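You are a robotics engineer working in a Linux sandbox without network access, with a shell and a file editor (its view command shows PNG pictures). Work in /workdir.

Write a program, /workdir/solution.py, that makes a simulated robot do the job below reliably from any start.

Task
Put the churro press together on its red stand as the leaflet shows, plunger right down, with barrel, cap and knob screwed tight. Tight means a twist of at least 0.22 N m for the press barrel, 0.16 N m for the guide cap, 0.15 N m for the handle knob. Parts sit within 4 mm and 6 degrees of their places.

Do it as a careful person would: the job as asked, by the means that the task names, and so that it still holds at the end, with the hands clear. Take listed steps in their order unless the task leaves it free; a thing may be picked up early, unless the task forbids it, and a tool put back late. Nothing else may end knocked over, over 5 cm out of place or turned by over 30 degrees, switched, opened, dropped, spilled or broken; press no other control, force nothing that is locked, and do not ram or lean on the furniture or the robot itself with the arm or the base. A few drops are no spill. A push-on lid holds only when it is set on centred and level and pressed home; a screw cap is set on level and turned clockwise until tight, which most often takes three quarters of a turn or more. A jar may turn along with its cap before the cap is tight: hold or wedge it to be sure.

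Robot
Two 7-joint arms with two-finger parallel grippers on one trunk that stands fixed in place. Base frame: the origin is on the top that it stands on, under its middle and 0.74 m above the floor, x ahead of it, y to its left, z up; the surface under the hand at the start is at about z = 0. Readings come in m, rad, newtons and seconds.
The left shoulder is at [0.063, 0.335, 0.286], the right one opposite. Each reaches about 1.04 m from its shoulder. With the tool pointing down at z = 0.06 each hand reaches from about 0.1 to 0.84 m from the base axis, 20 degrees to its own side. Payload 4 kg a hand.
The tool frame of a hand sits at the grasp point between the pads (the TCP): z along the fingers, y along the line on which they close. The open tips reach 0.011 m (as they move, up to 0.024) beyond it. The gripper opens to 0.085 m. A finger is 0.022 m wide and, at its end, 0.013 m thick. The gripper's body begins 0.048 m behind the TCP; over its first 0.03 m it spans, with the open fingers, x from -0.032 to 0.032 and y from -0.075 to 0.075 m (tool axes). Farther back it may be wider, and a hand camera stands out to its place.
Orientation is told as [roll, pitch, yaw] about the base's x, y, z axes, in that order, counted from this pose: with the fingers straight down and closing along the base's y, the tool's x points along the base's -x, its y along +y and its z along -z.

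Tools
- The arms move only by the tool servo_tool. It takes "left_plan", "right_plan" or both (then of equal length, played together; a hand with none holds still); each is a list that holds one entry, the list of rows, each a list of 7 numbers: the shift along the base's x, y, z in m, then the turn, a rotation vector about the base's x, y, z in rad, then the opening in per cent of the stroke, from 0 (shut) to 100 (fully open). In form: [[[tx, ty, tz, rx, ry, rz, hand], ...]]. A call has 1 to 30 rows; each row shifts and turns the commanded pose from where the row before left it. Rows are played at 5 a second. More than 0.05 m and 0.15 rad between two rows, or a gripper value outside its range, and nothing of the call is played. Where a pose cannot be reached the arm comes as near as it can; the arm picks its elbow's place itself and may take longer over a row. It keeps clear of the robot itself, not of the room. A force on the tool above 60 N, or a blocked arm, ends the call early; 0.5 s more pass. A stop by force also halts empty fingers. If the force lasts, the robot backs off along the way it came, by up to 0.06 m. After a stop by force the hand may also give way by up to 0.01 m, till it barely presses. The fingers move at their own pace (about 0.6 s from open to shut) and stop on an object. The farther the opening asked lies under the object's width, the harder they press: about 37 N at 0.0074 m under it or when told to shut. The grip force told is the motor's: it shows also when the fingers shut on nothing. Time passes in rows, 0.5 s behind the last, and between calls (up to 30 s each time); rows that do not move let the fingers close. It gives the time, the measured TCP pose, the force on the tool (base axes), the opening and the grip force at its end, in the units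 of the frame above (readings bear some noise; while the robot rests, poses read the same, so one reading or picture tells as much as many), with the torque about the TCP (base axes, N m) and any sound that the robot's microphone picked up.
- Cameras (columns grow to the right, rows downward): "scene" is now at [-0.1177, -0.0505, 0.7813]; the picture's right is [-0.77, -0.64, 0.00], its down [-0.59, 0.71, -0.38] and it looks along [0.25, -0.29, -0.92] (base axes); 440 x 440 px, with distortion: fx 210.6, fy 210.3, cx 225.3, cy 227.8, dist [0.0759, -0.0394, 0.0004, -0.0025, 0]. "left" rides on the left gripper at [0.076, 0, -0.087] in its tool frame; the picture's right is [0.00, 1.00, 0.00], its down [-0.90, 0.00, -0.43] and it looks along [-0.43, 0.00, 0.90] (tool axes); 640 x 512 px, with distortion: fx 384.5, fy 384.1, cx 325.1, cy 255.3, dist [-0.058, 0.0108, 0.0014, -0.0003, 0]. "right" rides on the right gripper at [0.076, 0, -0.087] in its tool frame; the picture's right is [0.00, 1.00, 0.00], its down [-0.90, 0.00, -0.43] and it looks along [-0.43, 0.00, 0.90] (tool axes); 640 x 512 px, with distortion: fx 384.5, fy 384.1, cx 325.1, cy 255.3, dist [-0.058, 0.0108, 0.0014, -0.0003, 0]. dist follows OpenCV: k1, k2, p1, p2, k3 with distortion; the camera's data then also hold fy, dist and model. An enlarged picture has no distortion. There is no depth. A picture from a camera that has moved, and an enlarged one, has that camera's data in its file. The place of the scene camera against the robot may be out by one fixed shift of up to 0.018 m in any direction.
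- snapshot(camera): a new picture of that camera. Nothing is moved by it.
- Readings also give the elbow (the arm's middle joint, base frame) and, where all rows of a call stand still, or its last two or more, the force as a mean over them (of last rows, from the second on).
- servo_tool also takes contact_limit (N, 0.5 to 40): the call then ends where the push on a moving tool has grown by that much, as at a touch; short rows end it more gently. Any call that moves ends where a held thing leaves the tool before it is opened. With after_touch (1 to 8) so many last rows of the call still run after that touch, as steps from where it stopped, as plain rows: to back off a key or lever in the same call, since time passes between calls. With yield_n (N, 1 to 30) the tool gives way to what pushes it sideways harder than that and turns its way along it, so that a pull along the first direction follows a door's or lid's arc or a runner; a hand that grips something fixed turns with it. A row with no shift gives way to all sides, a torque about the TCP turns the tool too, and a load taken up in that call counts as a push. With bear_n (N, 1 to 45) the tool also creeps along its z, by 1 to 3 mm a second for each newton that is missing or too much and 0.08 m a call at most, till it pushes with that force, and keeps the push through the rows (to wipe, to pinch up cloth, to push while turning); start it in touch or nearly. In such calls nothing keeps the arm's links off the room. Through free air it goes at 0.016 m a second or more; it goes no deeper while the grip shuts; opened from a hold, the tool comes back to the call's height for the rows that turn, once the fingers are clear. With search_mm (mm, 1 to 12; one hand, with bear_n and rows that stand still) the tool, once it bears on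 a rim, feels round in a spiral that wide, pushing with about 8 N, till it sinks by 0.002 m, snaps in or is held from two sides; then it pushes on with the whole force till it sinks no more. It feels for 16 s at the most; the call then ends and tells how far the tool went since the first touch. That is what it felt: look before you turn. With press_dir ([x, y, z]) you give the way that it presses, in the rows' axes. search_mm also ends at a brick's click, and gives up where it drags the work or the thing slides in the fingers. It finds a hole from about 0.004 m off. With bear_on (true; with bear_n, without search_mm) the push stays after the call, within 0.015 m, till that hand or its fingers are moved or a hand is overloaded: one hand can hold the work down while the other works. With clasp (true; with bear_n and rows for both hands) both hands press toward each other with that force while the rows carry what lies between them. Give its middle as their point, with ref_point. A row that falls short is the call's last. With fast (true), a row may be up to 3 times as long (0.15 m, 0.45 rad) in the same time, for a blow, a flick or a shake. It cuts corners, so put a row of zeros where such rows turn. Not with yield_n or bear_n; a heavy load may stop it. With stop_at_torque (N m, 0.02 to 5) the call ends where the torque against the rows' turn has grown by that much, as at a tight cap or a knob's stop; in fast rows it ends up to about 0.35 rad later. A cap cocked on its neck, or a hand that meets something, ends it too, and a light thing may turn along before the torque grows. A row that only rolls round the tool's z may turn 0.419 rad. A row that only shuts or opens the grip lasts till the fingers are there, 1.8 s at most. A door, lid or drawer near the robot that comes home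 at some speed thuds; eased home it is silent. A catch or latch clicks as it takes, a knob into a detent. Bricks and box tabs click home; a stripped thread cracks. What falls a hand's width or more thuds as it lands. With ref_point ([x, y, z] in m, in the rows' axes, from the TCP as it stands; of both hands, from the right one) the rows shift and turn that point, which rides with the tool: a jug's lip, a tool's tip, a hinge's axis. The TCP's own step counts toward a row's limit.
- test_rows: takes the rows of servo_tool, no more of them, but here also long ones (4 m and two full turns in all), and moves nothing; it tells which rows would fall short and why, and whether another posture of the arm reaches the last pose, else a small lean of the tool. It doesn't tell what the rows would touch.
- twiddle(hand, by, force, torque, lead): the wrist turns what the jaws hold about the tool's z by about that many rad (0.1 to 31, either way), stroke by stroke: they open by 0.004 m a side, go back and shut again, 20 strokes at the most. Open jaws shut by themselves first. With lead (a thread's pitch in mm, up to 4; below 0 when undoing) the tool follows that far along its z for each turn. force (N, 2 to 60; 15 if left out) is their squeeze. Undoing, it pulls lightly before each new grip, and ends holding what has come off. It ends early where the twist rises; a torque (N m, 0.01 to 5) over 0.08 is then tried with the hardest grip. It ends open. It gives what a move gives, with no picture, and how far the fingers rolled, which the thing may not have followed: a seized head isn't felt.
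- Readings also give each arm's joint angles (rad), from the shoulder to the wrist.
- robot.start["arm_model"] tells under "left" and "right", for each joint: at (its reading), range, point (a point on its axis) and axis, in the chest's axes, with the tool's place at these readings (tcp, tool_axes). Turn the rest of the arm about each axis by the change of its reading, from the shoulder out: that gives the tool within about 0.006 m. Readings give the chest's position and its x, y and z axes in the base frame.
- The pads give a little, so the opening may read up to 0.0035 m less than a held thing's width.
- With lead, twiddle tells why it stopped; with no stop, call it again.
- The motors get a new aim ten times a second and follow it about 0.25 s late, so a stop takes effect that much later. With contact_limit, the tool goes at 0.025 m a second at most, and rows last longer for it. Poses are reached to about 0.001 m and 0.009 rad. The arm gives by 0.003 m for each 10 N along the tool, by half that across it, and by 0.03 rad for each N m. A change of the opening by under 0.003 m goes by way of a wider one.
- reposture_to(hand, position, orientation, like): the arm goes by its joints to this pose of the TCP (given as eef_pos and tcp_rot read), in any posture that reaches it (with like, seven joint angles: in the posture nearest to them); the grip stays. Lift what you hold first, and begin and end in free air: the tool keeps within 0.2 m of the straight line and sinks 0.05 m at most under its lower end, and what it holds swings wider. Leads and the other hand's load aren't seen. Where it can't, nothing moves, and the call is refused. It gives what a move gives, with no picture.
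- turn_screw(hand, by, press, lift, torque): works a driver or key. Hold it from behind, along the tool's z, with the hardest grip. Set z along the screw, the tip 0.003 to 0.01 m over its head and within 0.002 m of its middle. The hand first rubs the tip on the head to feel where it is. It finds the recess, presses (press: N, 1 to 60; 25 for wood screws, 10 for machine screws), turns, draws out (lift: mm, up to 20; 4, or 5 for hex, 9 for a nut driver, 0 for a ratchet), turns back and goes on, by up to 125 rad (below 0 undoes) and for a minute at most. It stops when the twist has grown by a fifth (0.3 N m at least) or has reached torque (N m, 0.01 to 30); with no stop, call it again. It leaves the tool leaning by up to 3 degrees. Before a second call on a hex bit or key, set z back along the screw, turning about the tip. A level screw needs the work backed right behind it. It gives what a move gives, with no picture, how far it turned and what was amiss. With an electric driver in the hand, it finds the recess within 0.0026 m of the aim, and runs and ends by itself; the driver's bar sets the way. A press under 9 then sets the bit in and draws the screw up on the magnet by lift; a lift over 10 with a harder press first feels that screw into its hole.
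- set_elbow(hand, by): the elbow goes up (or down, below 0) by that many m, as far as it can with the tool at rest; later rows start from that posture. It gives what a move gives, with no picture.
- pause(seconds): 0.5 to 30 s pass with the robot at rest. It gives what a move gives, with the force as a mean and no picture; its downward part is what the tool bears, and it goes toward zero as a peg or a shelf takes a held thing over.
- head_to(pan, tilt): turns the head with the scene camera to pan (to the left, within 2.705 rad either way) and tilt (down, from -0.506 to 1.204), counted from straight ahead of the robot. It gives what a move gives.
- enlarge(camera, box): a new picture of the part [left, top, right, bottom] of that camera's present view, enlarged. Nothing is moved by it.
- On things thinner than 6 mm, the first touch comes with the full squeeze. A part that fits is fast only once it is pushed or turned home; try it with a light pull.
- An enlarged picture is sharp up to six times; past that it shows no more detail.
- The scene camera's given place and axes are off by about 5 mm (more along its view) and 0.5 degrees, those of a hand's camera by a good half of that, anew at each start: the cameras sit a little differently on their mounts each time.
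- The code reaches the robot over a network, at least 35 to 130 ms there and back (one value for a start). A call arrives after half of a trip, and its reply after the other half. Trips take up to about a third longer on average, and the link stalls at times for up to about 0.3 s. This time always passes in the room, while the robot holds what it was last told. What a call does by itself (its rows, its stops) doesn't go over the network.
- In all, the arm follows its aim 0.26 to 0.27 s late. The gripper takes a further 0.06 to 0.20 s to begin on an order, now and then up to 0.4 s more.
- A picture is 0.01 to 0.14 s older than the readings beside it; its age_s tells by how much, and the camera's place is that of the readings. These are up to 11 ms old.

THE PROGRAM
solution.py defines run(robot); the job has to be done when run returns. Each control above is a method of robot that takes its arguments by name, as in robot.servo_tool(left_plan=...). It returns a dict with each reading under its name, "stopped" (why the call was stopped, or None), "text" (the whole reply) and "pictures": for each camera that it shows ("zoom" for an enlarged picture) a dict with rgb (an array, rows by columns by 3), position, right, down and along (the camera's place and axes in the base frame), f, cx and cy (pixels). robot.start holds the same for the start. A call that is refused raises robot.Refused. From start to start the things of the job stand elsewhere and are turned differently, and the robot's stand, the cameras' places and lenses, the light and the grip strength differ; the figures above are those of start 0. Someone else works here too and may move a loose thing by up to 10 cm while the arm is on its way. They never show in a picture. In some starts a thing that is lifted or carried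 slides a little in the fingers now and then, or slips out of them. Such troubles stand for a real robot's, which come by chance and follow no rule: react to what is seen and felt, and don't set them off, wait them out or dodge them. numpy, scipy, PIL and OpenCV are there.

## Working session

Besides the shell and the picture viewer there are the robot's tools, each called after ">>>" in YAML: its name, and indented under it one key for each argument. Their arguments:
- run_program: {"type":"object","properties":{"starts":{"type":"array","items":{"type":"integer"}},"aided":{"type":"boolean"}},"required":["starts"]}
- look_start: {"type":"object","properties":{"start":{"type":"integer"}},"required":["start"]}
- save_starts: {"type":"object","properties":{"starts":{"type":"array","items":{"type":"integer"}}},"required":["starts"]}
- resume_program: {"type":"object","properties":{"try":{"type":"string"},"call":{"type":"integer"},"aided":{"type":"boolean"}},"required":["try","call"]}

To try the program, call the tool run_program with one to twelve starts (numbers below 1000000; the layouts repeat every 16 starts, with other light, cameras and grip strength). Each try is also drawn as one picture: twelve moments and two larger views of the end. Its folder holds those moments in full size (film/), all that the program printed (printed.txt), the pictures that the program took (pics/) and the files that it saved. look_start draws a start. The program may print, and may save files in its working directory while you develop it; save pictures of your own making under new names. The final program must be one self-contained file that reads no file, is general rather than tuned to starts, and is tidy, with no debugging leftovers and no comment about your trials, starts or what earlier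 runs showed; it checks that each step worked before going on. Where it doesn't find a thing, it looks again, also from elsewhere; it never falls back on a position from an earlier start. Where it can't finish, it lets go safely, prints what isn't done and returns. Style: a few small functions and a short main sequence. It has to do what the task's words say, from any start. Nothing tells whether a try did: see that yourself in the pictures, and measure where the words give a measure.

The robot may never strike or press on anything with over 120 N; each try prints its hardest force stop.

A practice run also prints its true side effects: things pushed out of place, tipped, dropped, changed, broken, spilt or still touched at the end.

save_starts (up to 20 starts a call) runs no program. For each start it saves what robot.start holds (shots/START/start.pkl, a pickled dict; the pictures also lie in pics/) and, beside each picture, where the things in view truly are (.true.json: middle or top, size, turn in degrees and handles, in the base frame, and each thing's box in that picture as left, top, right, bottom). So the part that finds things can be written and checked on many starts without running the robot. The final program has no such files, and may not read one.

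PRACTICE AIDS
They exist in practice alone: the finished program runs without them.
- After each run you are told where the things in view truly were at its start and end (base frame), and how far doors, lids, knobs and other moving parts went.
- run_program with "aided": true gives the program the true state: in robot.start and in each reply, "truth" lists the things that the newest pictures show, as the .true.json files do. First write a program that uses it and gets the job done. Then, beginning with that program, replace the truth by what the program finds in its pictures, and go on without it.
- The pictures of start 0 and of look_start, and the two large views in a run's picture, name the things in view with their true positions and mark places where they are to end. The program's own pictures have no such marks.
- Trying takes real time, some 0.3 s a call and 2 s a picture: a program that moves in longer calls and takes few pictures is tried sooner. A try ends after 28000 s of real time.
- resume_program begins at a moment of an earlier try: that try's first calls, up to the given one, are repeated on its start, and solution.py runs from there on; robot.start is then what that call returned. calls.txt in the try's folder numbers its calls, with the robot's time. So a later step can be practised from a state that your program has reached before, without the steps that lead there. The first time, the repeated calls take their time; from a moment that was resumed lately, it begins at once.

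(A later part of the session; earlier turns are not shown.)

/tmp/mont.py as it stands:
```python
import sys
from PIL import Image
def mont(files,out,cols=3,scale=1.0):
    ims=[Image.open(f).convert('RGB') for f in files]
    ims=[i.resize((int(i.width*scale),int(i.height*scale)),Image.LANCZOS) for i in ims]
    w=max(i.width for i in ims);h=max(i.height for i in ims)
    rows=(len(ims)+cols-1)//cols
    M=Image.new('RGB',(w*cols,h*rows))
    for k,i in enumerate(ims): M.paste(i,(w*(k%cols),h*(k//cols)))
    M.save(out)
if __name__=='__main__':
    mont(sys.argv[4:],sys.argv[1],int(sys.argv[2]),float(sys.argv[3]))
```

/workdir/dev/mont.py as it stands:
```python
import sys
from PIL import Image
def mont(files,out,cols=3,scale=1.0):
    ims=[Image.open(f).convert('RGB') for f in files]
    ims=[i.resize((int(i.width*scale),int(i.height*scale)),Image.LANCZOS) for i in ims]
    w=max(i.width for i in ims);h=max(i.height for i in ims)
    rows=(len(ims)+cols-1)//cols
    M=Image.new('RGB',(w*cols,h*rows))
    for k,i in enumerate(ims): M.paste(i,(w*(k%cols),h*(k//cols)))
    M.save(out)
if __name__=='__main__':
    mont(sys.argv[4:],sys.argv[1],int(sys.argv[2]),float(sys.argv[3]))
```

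>>> run_program:
  starts: [35,36,38,39,40,41,42,43,45,46,47,37]
  aided: true

```text
start 35: the program ran to its end; ended at 40 s after 23 calls; force stops 0; side effects: none; picture: runs/020_start35/film.png
truly, at the start (base frame, m): star nozzle middle [0.221, -0.768, 0.025], turned -19.0 degrees; plunger middle [0.023, -0.462, 0.083], turned 166.0 degrees; cross handle middle [0.283, -0.436, 0.01], turned -61.0 degrees; press barrel middle [0.016, -0.642, 0.058], turned 72.0 degrees; guide cap middle [0.156, -0.329, 0.015], turned -11.0 degrees; hibiscus mould middle [0.238, -0.027, 0.053], turned 90.0 degrees; pineapple mould middle [0.238, -0.079, 0.053], turned 90.0 degrees; mamey mould middle [0.238, -0.131, 0.053], turned 90.0 degrees; lime mould middle [0.238, -0.183, 0.053], turned 90.0 degrees; mould holder middle [0.198, -0.105, 0.016], turned 90.0 degrees
truly, at the end (base frame, m): star nozzle middle [0.221, -0.768, 0.025], turned -19.0 degrees; plunger middle [0.023, -0.462, 0.083], turned 166.0 degrees; cross handle middle [0.283, -0.436, 0.01], turned -61.0 degrees; press barrel middle [0.016, -0.642, 0.058], turned 72.0 degrees; guide cap middle [0.156, -0.329, 0.015], turned -11.0 degrees; handle knob middle [0.187, -0.436, 0.015], turned -46.0 degrees; nozzle rest middle [0.248, -0.69, 0.017], turned 90.0 degrees; leaflet middle [-0.168, -0.565, 0.133], turned 95.0 degrees; pineapple mould middle [0.158, -0.183, 0.053], turned 90.0 degrees; lime mould middle [0.238, -0.183, 0.053], turned 90.0 degrees; hibiscus mould middle [0.158, -0.131, 0.053], turned 90.0 degrees

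start 36: the program ran to its end; ended at 36 s after 23 calls; force stops 0; side effects: none; picture: runs/020_start36/film.png
truly, at the start (base frame, m): star nozzle middle [0.139, -0.703, 0.025], turned -50.0 degrees; plunger middle [0.024, -0.439, 0.083], turned -18.0 degrees; cross handle middle [0.284, -0.548, 0.01], turned -91.0 degrees; press barrel middle [0.036, -0.735, 0.058], turned 175.0 degrees; guide cap middle [0.234, -0.376, 0.015], turned 93.0 degrees; nozzle rest middle [0.248, -0.69, 0.017], turned 90.0 degrees; hopper middle [0.243, -0.99, 0.048], turned 90.0 degrees; pineapple mould middle [0.238, -0.079, 0.053], turned 90.0 degrees; hibiscus mould middle [0.238, -0.027, 0.053], turned 90.0 degrees; mamey mould middle [0.238, -0.131, 0.053], turned 90.0 degrees; lime mould middle [0.238, -0.183, 0.053], turned 90.0 degrees; mamey mould middle [0.158, -0.079, 0.053], turned 90.0 degrees; lime mould middle [0.158, -0.027, 0.053], turned 90.0 degrees; leaflet middle [-0.182, -0.487, 0.133], turned 100.0 degrees
truly, at the end (base frame, m): star nozzle middle [0.139, -0.703, 0.025], turned -50.0 degrees; plunger middle [0.024, -0.439, 0.083], turned -18.0 degrees; cross handle middle [0.284, -0.548, 0.01], turned -91.0 degrees; press barrel middle [0.036, -0.735, 0.058], turned 175.0 degrees; guide cap middle [0.234, -0.376, 0.015], turned 93.0 degrees; handle knob middle [0.108, -0.408, 0.015], turned 144.0 degrees; nozzle rest middle [0.248, -0.69, 0.017], turned 90.0 degrees; leaflet middle [-0.182, -0.487, 0.133], turned 100.0 degrees; pineapple mould middle [0.158, -0.183, 0.053], turned 90.0 degrees; lime mould middle [0.238, -0.183, 0.053], turned 90.0 degrees; hibiscus mould middle [0.158, -0.131, 0.053], turned 90.0 degrees

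start 38: the program ran to its end; ended at 39 s after 23 calls; force stops 0; side effects: none; picture: runs/020_start38/film.png
truly, at the start (base frame, m): star nozzle middle [0.281, -0.48, 0.026], turned -32.0 degrees; plunger middle [0.078, -0.151, 0.083], turned 73.0 degrees; cross handle middle [0.354, -0.405, 0.01], turned -85.0 degrees; press barrel middle [0.176, -0.425, 0.058], turned -162.0 degrees; guide cap middle [0.321, -0.199, 0.015], turned 157.0 degrees; handle knob middle [0.223, -0.16, 0.015], turned 178.0 degrees; lime mould middle [0.288, 0.067, 0.053], turned 90.0 degrees; nozzle rest middle [0.279, -0.427, 0.017], turned 107.0 degrees; hopper middle [0.293, -0.74, 0.048], turned 90.0 degrees; mamey mould middle [0.288, 0.119, 0.053], turned 90.0 degrees; pineapple mould middle [0.288, 0.171, 0.053], turned 90.0 degrees; pineapple mould middle [0.208, 0.067, 0.053], turned 90.0 degrees
truly, at the end (base frame, m): star nozzle middle [0.281, -0.48, 0.026], turned -32.0 degrees; plunger middle [0.078, -0.151, 0.083], turned 73.0 degrees; cross handle middle [0.354, -0.405, 0.01], turned -85.0 degrees; press barrel middle [0.176, -0.425, 0.058], turned -162.0 degrees; guide cap middle [0.321, -0.199, 0.015], turned 157.0 degrees; handle knob middle [0.223, -0.16, 0.015], turned 178.0 degrees; nozzle rest middle [0.279, -0.427, 0.017], turned 107.0 degrees; leaflet middle [-0.162, -0.37, 0.133], turned 89.0 degrees; hibiscus mould middle [0.288, 0.223, 0.053], turned 90.0 degrees; pineapple mould middle [0.208, 0.067, 0.053], turned 90.0 degrees; pineapple mould middle [0.288, 0.171, 0.053], turned 90.0 degrees; lime mould middle [0.288, 0.067, 0.053], turned 90.0 degrees; mamey mould middle [0.288, 0.119, 0.053], turned 90.0 degrees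; lime mould middle [0.208, 0.223, 0.053], turned 90.0 degrees; mamey mould middle [0.208, 0.171, 0.053], turned 90.0 degrees; hibiscus mould middle [0.208, 0.119, 0.053], turned 90.0 degrees

start 39: the program ran to its end; ended at 36 s after 23 calls; force stops 0; side effects: none; picture: runs/020_start39/film.png
truly, at the start (base frame, m): star nozzle middle [0.179, -0.159, 0.025], turned 98.0 degrees; plunger middle [0.064, -0.225, 0.083], turned -61.0 degrees; cross handle middle [0.313, -0.236, 0.01], turned 79.0 degrees; press barrel middle [0.181, -0.391, 0.058], turned 90.0 degrees; guide cap middle [0.3, -0.107, 0.015], turned 140.0 degrees; handle knob middle [0.091, -0.149, 0.015], turned -157.0 degrees; hopper middle [0.293, -0.69, 0.048], turned 90.0 degrees; nozzle rest middle [0.298, -0.39, 0.017], turned 90.0 degrees; lime mould middle [0.288, 0.117, 0.053], turned 90.0 degrees; mamey mould middle [0.288, 0.169, 0.053], turned 90.0 degrees; pineapple mould middle [0.208, 0.117, 0.053], turned 90.0 degrees; pineapple mould middle [0.288, 0.221, 0.053], turned 90.0 degrees
truly, at the end (base frame, m): star nozzle middle [0.179, -0.159, 0.025], turned 98.0 degrees; plunger middle [0.064, -0.225, 0.083], turned -61.0 degrees; cross handle middle [0.313, -0.236, 0.01], turned 79.0 degrees; press barrel middle [0.181, -0.391, 0.058], turned 90.0 degrees; guide cap middle [0.3, -0.107, 0.015], turned 140.0 degrees; handle knob middle [0.091, -0.149, 0.015], turned -157.0 degrees; nozzle rest middle [0.298, -0.39, 0.017], turned 90.0 degrees; leaflet middle [-0.131, -0.322, 0.133], turned 94.0 degrees; hibiscus mould middle [0.288, 0.273, 0.053], turned 90.0 degrees; pineapple mould middle [0.288, 0.221, 0.053], turned 90.0 degrees;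 pineapple mould middle [0.208, 0.117, 0.053], turned 90.0 degrees; mamey mould middle [0.288, 0.169, 0.053], turned 90.0 degrees; lime mould middle [0.288, 0.117, 0.053], turned 90.0 degrees; lime mould middle [0.208, 0.273, 0.053], turned 90.0 degrees; mamey mould middle [0.208, 0.221, 0.053], turned 90.0 degrees; hibiscus mould middle [0.208, 0.169, 0.053], turned 90.0 degrees

start 40: the program ran to its end; ended at 37 s after 23 calls; force stops 0; side effects: none; picture: runs/020_start40/film.png
truly, at the start (base frame, m): star nozzle middle [0.051, -0.233, 0.025], turned 135.0 degrees; plunger middle [0.116, -0.112, 0.083], turned -20.0 degrees; cross handle middle [0.344, -0.31, 0.01], turned 65.0 degrees; guide cap middle [0.298, -0.1, 0.015], turned -178.0 degrees; handle knob middle [0.217, -0.13, 0.015], turned -138.0 degrees; nozzle rest middle [0.298, -0.44, 0.017], turned 90.0 degrees; lime mould middle [0.288, 0.067, 0.053], turned 90.0 degrees; mamey mould middle [0.288, 0.119, 0.053], turned 90.0 degrees; pineapple mould middle [0.288, 0.171, 0.053], turned 90.0 degrees; pineapple mould middle [0.208, 0.067, 0.053], turned 90.0 degrees; hopper middle [0.293, -0.74, 0.048], turned 90.0 degrees; hibiscus mould middle [0.208, 0.119, 0.053], turned 90.0 degrees
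truly, at the end (base frame, m): star nozzle middle [0.051, -0.233, 0.025], turned 135.0 degrees; plunger middle [0.116, -0.112, 0.083], turned -20.0 degrees; cross handle middle [0.344, -0.31, 0.01], turned 65.0 degrees; press barrel middle [0.188, -0.481, 0.058], turned 155.0 degrees; guide cap middle [0.298, -0.1, 0.015], turned -178.0 degrees; handle knob middle [0.217, -0.13, 0.015], turned -138.0 degrees; nozzle rest middle [0.298, -0.44, 0.017], turned 90.0 degrees; leaflet middle [-0.139, -0.338, 0.133], turned 101.0 degrees; hibiscus mould middle [0.288, 0.223, 0.053], turned 90.0 degrees; pineapple mould middle [0.208, 0.067, 0.053], turned 90.0 degrees; pineapple mould middle [0.288, 0.171, 0.053], turned 90.0 degrees; lime mould middle [0.288, 0.067, 0.053], turned 90.0 degrees; mamey mould middle [0.288, 0.119, 0.053], turned 90.0 degrees; lime mould middle [0.208, 0.223, 0.053], turned 90.0 degrees; mamey mould middle [0.208, 0.171, 0.053], turned 90.0 degrees; hibiscus mould middle [0.208, 0.119, 0.053], turned 90.0 degrees

start 41: the program ran to its end; ended at 40 s after 23 calls; force stops 0; side effects: none; picture: runs/020_start41/film.png
truly, at the start (base frame, m): star nozzle middle [0.098, -0.636, 0.025], turned 85.0 degrees; plunger middle [0.167, -0.326, 0.083], turned -69.0 degrees; cross handle middle [0.288, -0.61, 0.01], turned 13.0 degrees; press barrel middle [0.12, -0.734, 0.058], turned 157.0 degrees; guide cap middle [0.283, -0.448, 0.015], turned -38.0 degrees; nozzle rest middle [0.248, -0.69, 0.017], turned 90.0 degrees; hibiscus mould middle [0.238, -0.027, 0.053], turned 90.0 degrees; pineapple mould middle [0.238, -0.079, 0.053], turned 90.0 degrees; mamey mould middle [0.238, -0.131, 0.053], turned 90.0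 degrees; lime mould middle [0.238, -0.183, 0.053], turned 90.0 degrees
truly, at the end (base frame, m): star nozzle middle [0.098, -0.636, 0.025], turned 85.0 degrees; plunger middle [0.167, -0.326, 0.083], turned -69.0 degrees; cross handle middle [0.288, -0.61, 0.01], turned 13.0 degrees; press barrel middle [0.12, -0.734, 0.058], turned 157.0 degrees; guide cap middle [0.283, -0.448, 0.015], turned -38.0 degrees; handle knob middle [0.124, -0.396, 0.015], turned -101.0 degrees; nozzle rest middle [0.248, -0.69, 0.017], turned 90.0 degrees; leaflet middle [-0.143, -0.468, 0.133], turned 102.0 degrees; pineapple mould middle [0.158, -0.183, 0.053], turned 90.0 degrees; lime mould middle [0.238, -0.183, 0.053], turned 90.0 degrees; hibiscus mould middle [0.158, -0.131, 0.053], turned 90.0 degrees

start 42: the program ran to its end; ended at 37 s after 23 calls; force stops 0; side effects: none; picture: runs/020_start42/film.png
truly, at the start (base frame, m): star nozzle middle [0.338, -0.323, 0.025], turned -159.0 degrees; plunger middle [0.052, -0.217, 0.083], turned -37.0 degrees; cross handle middle [0.277, -0.035, 0.01], turned 9.0 degrees; guide cap middle [0.338, -0.18, 0.015], turned 46.0 degrees; handle knob middle [0.236, -0.103, 0.015], turned 86.0 degrees; lime mould middle [0.288, 0.067, 0.053], turned 90.0 degrees; mamey mould middle [0.288, 0.119, 0.053], turned 90.0 degrees; nozzle rest middle [0.298, -0.44, 0.017], turned 90.0 degrees; pineapple mould middle [0.288, 0.171, 0.053], turned 90.0 degrees; pineapple mould middle [0.208, 0.067, 0.053], turned 90.0 degrees; hibiscus mould middle [0.208, 0.119, 0.053], turned 90.0 degrees; hibiscus mould middle [0.288, 0.223, 0.053], turned 90.0 degrees; mamey mould middle [0.208, 0.171, 0.053], turned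 90.0 degrees; mould holder middle [0.248, 0.145, 0.016], turned 90.0 degrees
truly, at the end (base frame, m): star nozzle middle [0.338, -0.323, 0.025], turned -159.0 degrees; plunger middle [0.052, -0.217, 0.083], turned -37.0 degrees; cross handle middle [0.277, -0.035, 0.01], turned 9.0 degrees; press barrel middle [0.088, -0.434, 0.058], turned 122.0 degrees; guide cap middle [0.338, -0.18, 0.015], turned 46.0 degrees; handle knob middle [0.236, -0.103, 0.015], turned 86.0 degrees; nozzle rest middle [0.298, -0.44, 0.017], turned 90.0 degrees; leaflet middle [-0.132, -0.357, 0.133], turned 85.0 degrees; hibiscus mould middle [0.288, 0.223, 0.053], turned 90.0 degrees; pineapple mould middle [0.208, 0.067, 0.053], turned 90.0 degrees; pineapple mould middle [0.288, 0.171, 0.053], turned 90.0 degrees; lime mould middle [0.288, 0.067, 0.053], turned 90.0 degrees; mamey mould middle [0.288, 0.119, 0.053], turned 90.0 degrees; lime mould middle [0.208, 0.223, 0.053], turned 90.0 degrees; mamey mould middle [0.208, 0.171, 0.053], turned 90.0 degrees; hibiscus mould middle [0.208, 0.119, 0.053], turned 90.0 degrees

start 43: the program ran to its end; ended at 39 s after 23 calls; force stops 0; side effects: none; picture: runs/020_start43/film.png
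truly, at the start (base frame, m): star nozzle middle [0.267, -0.798, 0.025], turned 87.0 degrees; plunger middle [-0.01, -0.41, 0.083], turned 52.0 degrees; cross handle middle [0.313, -0.532, 0.01], turned 85.0 degrees; press barrel middle [0.049, -0.689, 0.058], turned 35.0 degrees; guide cap middle [0.21, -0.289, 0.015], turned -166.0 degrees; handle knob middle [0.257, -0.479, 0.015], turned 27.0 degrees; hibiscus mould middle [0.238, -0.027, 0.053], turned 90.0 degrees; pineapple mould middle [0.238, -0.079, 0.053], turned 90.0 degrees; mamey mould middle [0.238, -0.131, 0.053], turned 90.0 degrees; lime mould middle [0.238, -0.183, 0.053], turned 90.0 degrees; lime mould middle [0.158, -0.027, 0.053], turned 90.0 degrees; nozzle rest middle [0.248, -0.69, 0.017], turned 90.0 degrees; mamey mould middle [0.158, -0.079, 0.053], turned 90.0 degrees
truly, at the end (base frame, m): star nozzle middle [0.267, -0.798, 0.025], turned 87.0 degrees; plunger middle [-0.01, -0.41, 0.083], turned 52.0 degrees; cross handle middle [0.313, -0.532, 0.01], turned 85.0 degrees; press barrel middle [0.049, -0.689, 0.058], turned 35.0 degrees; guide cap middle [0.21, -0.289, 0.015], turned -166.0 degrees; handle knob middle [0.257, -0.479, 0.015], turned 27.0 degrees; nozzle rest middle [0.248, -0.69, 0.017], turned 90.0 degrees; leaflet middle [-0.2, -0.448, 0.133], turned 90.0 degrees; pineapple mould middle [0.158, -0.183, 0.053], turned 90.0 degrees; lime mould middle [0.238, -0.183, 0.053], turned 90.0 degrees; hibiscus mould middle [0.158, -0.131, 0.053], turned 90.0 degrees

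start 45: the program ran to its end; ended at 36 s after 23 calls; force stops 0; side effects: none; picture: runs/020_start45/film.png
truly, at the start (base frame, m): star nozzle middle [0.247, -0.804, 0.025], turned -58.0 degrees; plunger middle [0.046, -0.426, 0.083], turned -45.0 degrees; cross handle middle [0.262, -0.301, 0.01], turned 56.0 degrees; press barrel middle [0.045, -0.668, 0.058], turned 68.0 degrees; guide cap middle [0.284, -0.578, 0.015], turned 99.0 degrees; handle knob middle [0.229, -0.412, 0.015], turned 58.0 degrees; leaflet middle [-0.138, -0.531, 0.133], turned 100.0 degrees; nozzle rest middle [0.248, -0.69, 0.017], turned 90.0 degrees; hibiscus mould middle [0.238, -0.027, 0.053], turned 90.0 degrees; pineapple mould middle [0.238, -0.079, 0.053], turned 90.0 degrees; mamey mould middle [0.238, -0.131, 0.053], turned 90.0 degrees; lime mould middle [0.238, -0.183, 0.053], turned 90.0 degrees
truly, at the end (base frame, m): star nozzle middle [0.247, -0.804, 0.025], turned -58.0 degrees; plunger middle [0.046, -0.426, 0.083], turned -45.0 degrees; cross handle middle [0.262, -0.301, 0.01], turned 56.0 degrees; press barrel middle [0.045, -0.668, 0.058], turned 68.0 degrees; guide cap middle [0.284, -0.578, 0.015], turned 99.0 degrees; handle knob middle [0.229, -0.412, 0.015], turned 58.0 degrees; nozzle rest middle [0.248, -0.69, 0.017], turned 90.0 degrees; leaflet middle [-0.138, -0.531, 0.133], turned 100.0 degrees; pineapple mould middle [0.158, -0.183, 0.053], turned 90.0 degrees; lime mould middle [0.238, -0.183, 0.053], turned 90.0 degrees; hibiscus mould middle [0.158, -0.131, 0.053], turned 90.0 degrees

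start 46: the program ran to its end; ended at 39 s after 23 calls; force stops 0; side effects: none; picture: runs/020_start46/film.png
truly, at the start (base frame, m): star nozzle middle [0.069, -0.229, 0.025], turned 107.0 degrees; plunger middle [0.083, -0.099, 0.083], turned 18.0 degrees; cross handle middle [0.354, -0.312, 0.01], turned 106.0 degrees; guide cap middle [0.305, -0.178, 0.015], turned -85.0 degrees; handle knob middle [0.218, -0.144, 0.015], turned -166.0 degrees; nozzle rest middle [0.298, -0.44, 0.017], turned 90.0 degrees; lime mould middle [0.288, 0.067, 0.053], turned 90.0 degrees; mamey mould middle [0.288, 0.119, 0.053], turned 90.0 degrees; pineapple mould middle [0.208, 0.067, 0.053], turned 90.0 degrees; hibiscus mould middle [0.208, 0.119, 0.053], turned 90.0 degrees; pineapple mould middle [0.288, 0.171, 0.053], turned 90.0 degrees; hopper middle [0.293, -0.74, 0.048], turned 90.0 degrees; mamey mould middle [0.208, 0.171, 0.053], turned 90.0 degrees; mould holder middle [0.248, 0.145, 0.016], turned 90.0 degrees; hibiscus mould middle [0.288, 0.223, 0.053], turned 90.0 degrees
truly, at the end (base frame, m): star nozzle middle [0.069, -0.229, 0.025], turned 107.0 degrees; plunger middle [0.083, -0.099, 0.083], turned 18.0 degrees; cross handle middle [0.354, -0.312, 0.01], turned 106.0 degrees; guide cap middle [0.305, -0.178, 0.015], turned -85.0 degrees; handle knob middle [0.218, -0.144, 0.015], turned -166.0 degrees; nozzle rest middle [0.298, -0.44, 0.017], turned 90.0 degrees; hibiscus mould middle [0.288, 0.223, 0.053], turned 90.0 degrees; leaflet middle [-0.163, -0.372, 0.133], turned 86.0 degrees; pineapple mould middle [0.208, 0.067, 0.053], turned 90.0 degrees; pineapple mould middle [0.288, 0.171, 0.053], turned 90.0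 degrees; lime mould middle [0.288, 0.067, 0.053], turned 90.0 degrees; mamey mould middle [0.288, 0.119, 0.053], turned 90.0 degrees; lime mould middle [0.208, 0.223, 0.053], turned 90.0 degrees; mamey mould middle [0.208, 0.171, 0.053], turned 90.0 degrees; hibiscus mould middle [0.208, 0.119, 0.053], turned 90.0 degrees

start 47: the program ran to its end; ended at 37 s after 23 calls; force stops 0; side effects: none; picture: runs/020_start47/film.png
truly, at the start (base frame, m): star nozzle middle [0.316, -0.53, 0.025], turned -118.0 degrees; plunger middle [0.066, -0.13, 0.083], turned -135.0 degrees; cross handle middle [0.296, -0.085, 0.01], turned -7.0 degrees; press barrel middle [0.2, -0.458, 0.058], turned -110.0 degrees; guide cap middle [0.335, -0.16, 0.015], turned -1.0 degrees; handle knob middle [0.259, -0.147, 0.015], turned -38.0 degrees; hopper middle [0.293, -0.74, 0.048], turned 90.0 degrees; nozzle rest middle [0.298, -0.44, 0.017], turned 90.0 degrees; lime mould middle [0.288, 0.067, 0.053], turned 90.0 degrees; mamey mould middle [0.288, 0.119, 0.053], turned 90.0 degrees; pineapple mould middle [0.208, 0.067, 0.053], turned 90.0 degrees; pineapple mould middle [0.288, 0.171, 0.053], turned 90.0 degrees
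truly, at the end (base frame, m): star nozzle middle [0.316, -0.53, 0.025], turned -118.0 degrees; plunger middle [0.066, -0.13, 0.083], turned -135.0 degrees; cross handle middle [0.296, -0.085, 0.01], turned -7.0 degrees; press barrel middle [0.2, -0.458, 0.058], turned -110.0 degrees; guide cap middle [0.335, -0.16, 0.015], turned -1.0 degrees; handle knob middle [0.259, -0.147, 0.015], turned -38.0 degrees; nozzle rest middle [0.298, -0.44, 0.017], turned 90.0 degrees; leaflet middle [-0.154, -0.368, 0.133], turned 89.0 degrees; hibiscus mould middle [0.288, 0.223, 0.053], turned 90.0 degrees; pineapple mould middle [0.208, 0.067, 0.053], turned 90.0 degrees; pineapple mould middle [0.288, 0.171, 0.053], turned 90.0 degrees; lime mould middle [0.288, 0.067, 0.053], turned 90.0 degrees; mamey mould middle [0.288, 0.119, 0.053], turned 90.0 degrees; lime mould middle [0.208, 0.223, 0.053], turned 90.0 degrees; mamey mould middle [0.208, 0.171, 0.053], turned 90.0 degrees; hibiscus mould middle [0.208, 0.119, 0.053], turned 90.0 degrees

start 37: the program ran to its end; ended at 37 s after 23 calls; force stops 0; side effects: none; picture: runs/020_start37/film.png
truly, at the start (base frame, m): star nozzle middle [0.223, -0.779, 0.025], turned 51.0 degrees; plunger middle [-0.015, -0.563, 0.083], turned -65.0 degrees; cross handle middle [0.266, -0.446, 0.01], turned -108.0 degrees; press barrel middle [0.0, -0.719, 0.058], turned -93.0 degrees; guide cap middle [0.274, -0.298, 0.015], turned -58.0 degrees; handle knob middle [0.137, -0.434, 0.015], turned 54.0 degrees; nozzle rest middle [0.248, -0.69, 0.017], turned 90.0 degrees; hopper middle [0.243, -0.99, 0.048], turned 90.0 degrees; hibiscus mould middle [0.238, -0.027, 0.053], turned 90.0 degrees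; pineapple mould middle [0.238, -0.079, 0.053], turned 90.0 degrees; leaflet middle [-0.206, -0.601, 0.133], turned 93.0 degrees; mamey mould middle [0.238, -0.131, 0.053], turned 90.0 degrees; lime mould middle [0.238, -0.183, 0.053], turned 90.0 degrees; lime mould middle [0.158, -0.027, 0.053], turned 90.0 degrees; mamey mould middle [0.158, -0.079, 0.053], turned 90.0 degrees
truly, at the end (base frame, m): star nozzle middle [0.223, -0.779, 0.025], turned 51.0 degrees; plunger middle [-0.015, -0.563, 0.083], turned -65.0 degrees; cross handle middle [0.266, -0.446, 0.01], turned -108.0 degrees; press barrel middle [0.0, -0.719, 0.058], turned -93.0 degrees; guide cap middle [0.274, -0.298, 0.015], turned -58.0 degrees; handle knob middle [0.137, -0.434, 0.015], turned 54.0 degrees; nozzle rest middle [0.248, -0.69, 0.017], turned 90.0 degrees; leaflet middle [-0.206, -0.601, 0.133], turned 93.0 degrees; pineapple mould middle [0.158, -0.183, 0.053], turned 90.0 degrees; lime mould middle [0.238, -0.183, 0.053], turned 90.0 degrees; hibiscus mould middle [0.158, -0.131, 0.053], turned 90.0 degrees
```

```bash
cd /workdir; cat runs/020_start40/test.txt | cut -c1-1500; echo; cat runs/020_start40/pics/$(ls runs/020_start40/pics | grep right.json | sed -n 3p)
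```

```text
{'stopped': None, 'text': "right hand would fall short: row 2, 3 (row 2: the arm would meet the robot's body; short by 0.04 m and 0.0 rad; no clear posture reaches the last pose from here)", 'right hand would fall short': "row 2, 3 (row 2: the arm would meet the robot's body; short by 0.04 m and 0.0 rad; no clear posture reaches the last pose from here)", 'truth': [{'name': 'star nozzle', 'centre': [0.051, -0.233, 0.025], 'size': [0.053, 0.053, 0.049], 'yaw': 135.0, 'tilt': 0, 'foot_top_z': [0.0, 0.049]}, {'name': 'plunger', 'centre': [0.116, -0.112, 0.083], 'size': [0.047, 0.047, 0.165], 'yaw': -20.0, 'tilt': 0, 'foot_top_z': [0.0, 0.165]}, {'name': 'cross handle', 'centre': [0.344, -0.31, 0.01], 'size': [0.13, 0.022, 0.019], 'yaw': 65.0, 'tilt': 0, 'foot_top_z': [0.0, 0.019]}, {'name': 'guide cap', 'centre': [0.298, -0.1, 0.015], 'size': [0.063, 0.063, 0.029], 'yaw': -178.0, 'tilt': 0, 'foot_top_z': [0.0, 0.029]}, {'name': 'handle knob', 'centre': [0.217, -0.13, 0.015], 'size': [0.03, 0.03, 0.029], 'yaw': -138.0, 'tilt': 0, 'foot_top_z': [0.0, 0.029]}, {'name': 'nozzle rest', 'centre': [0.298, -0.44, 0.017], 'size': [0.068, 0.068, 0.034], 'yaw': 90.0, 'tilt': 0, 'foot_top_z': [0.0, 0.034]}, {'name': 'leaflet', 'centre': [-0.139, -0.338, 0.133], 'size': [0.42, 0.193, 0.265], 'yaw': 101.0, 'tilt': 0, 'foot_top_z': [0.0, 0.265]}, {'name': 'hibiscus mould', 'centre': [0.288, 0.223, 0.053], 'size': [0.024, 0.052, 0.095], 'yaw': 90.0, 'tilt': 0, 'foot_top_z': [0.005, 0.1]}, {'nam

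{"position": [0.1836, -0.755, 0.4846], "right": [-0.9624, -0.2717, 0.0021], "down": [-0.244, 0.868, 0.4326], "along": [-0.1193, 0.4158, -0.9016], "f": 384.5, "cx": 325.1, "cy": 255.3, "fy": 384.1, "dist": [-0.058, 0.0108, 0.0014, -0.0003, 0], "model": "radial", "age_s": 0.039}
```

```bash
cd /workdir; ls runs/006_start13/pics/*.png | tail -7; ls runs/013_start12/pics/*zoom.png; python3 dev/mont.py /tmp/m.png 3 0.9 $(ls runs/006_start13/pics/*.png | tail -7 | head -5) $(ls runs/013_start12/pics/*zoom.png | tail -7 | head -4)
```

```text
runs/006_start13/pics/024_zoom.png
runs/006_start13/pics/027_right.png
runs/006_start13/pics/028_zoom.png
runs/006_start13/pics/029_zoom.png
runs/006_start13/pics/031_right.png
runs/006_start13/pics/032_zoom.png
runs/006_start13/pics/033_zoom.png
runs/013_start12/pics/167_zoom.png
runs/013_start12/pics/172_zoom.png
runs/013_start12/pics/181_zoom.png
runs/013_start12/pics/198_zoom.png
runs/013_start12/pics/202_zoom.png
runs/013_start12/pics/213_zoom.png
runs/013_start12/pics/223_zoom.png
```

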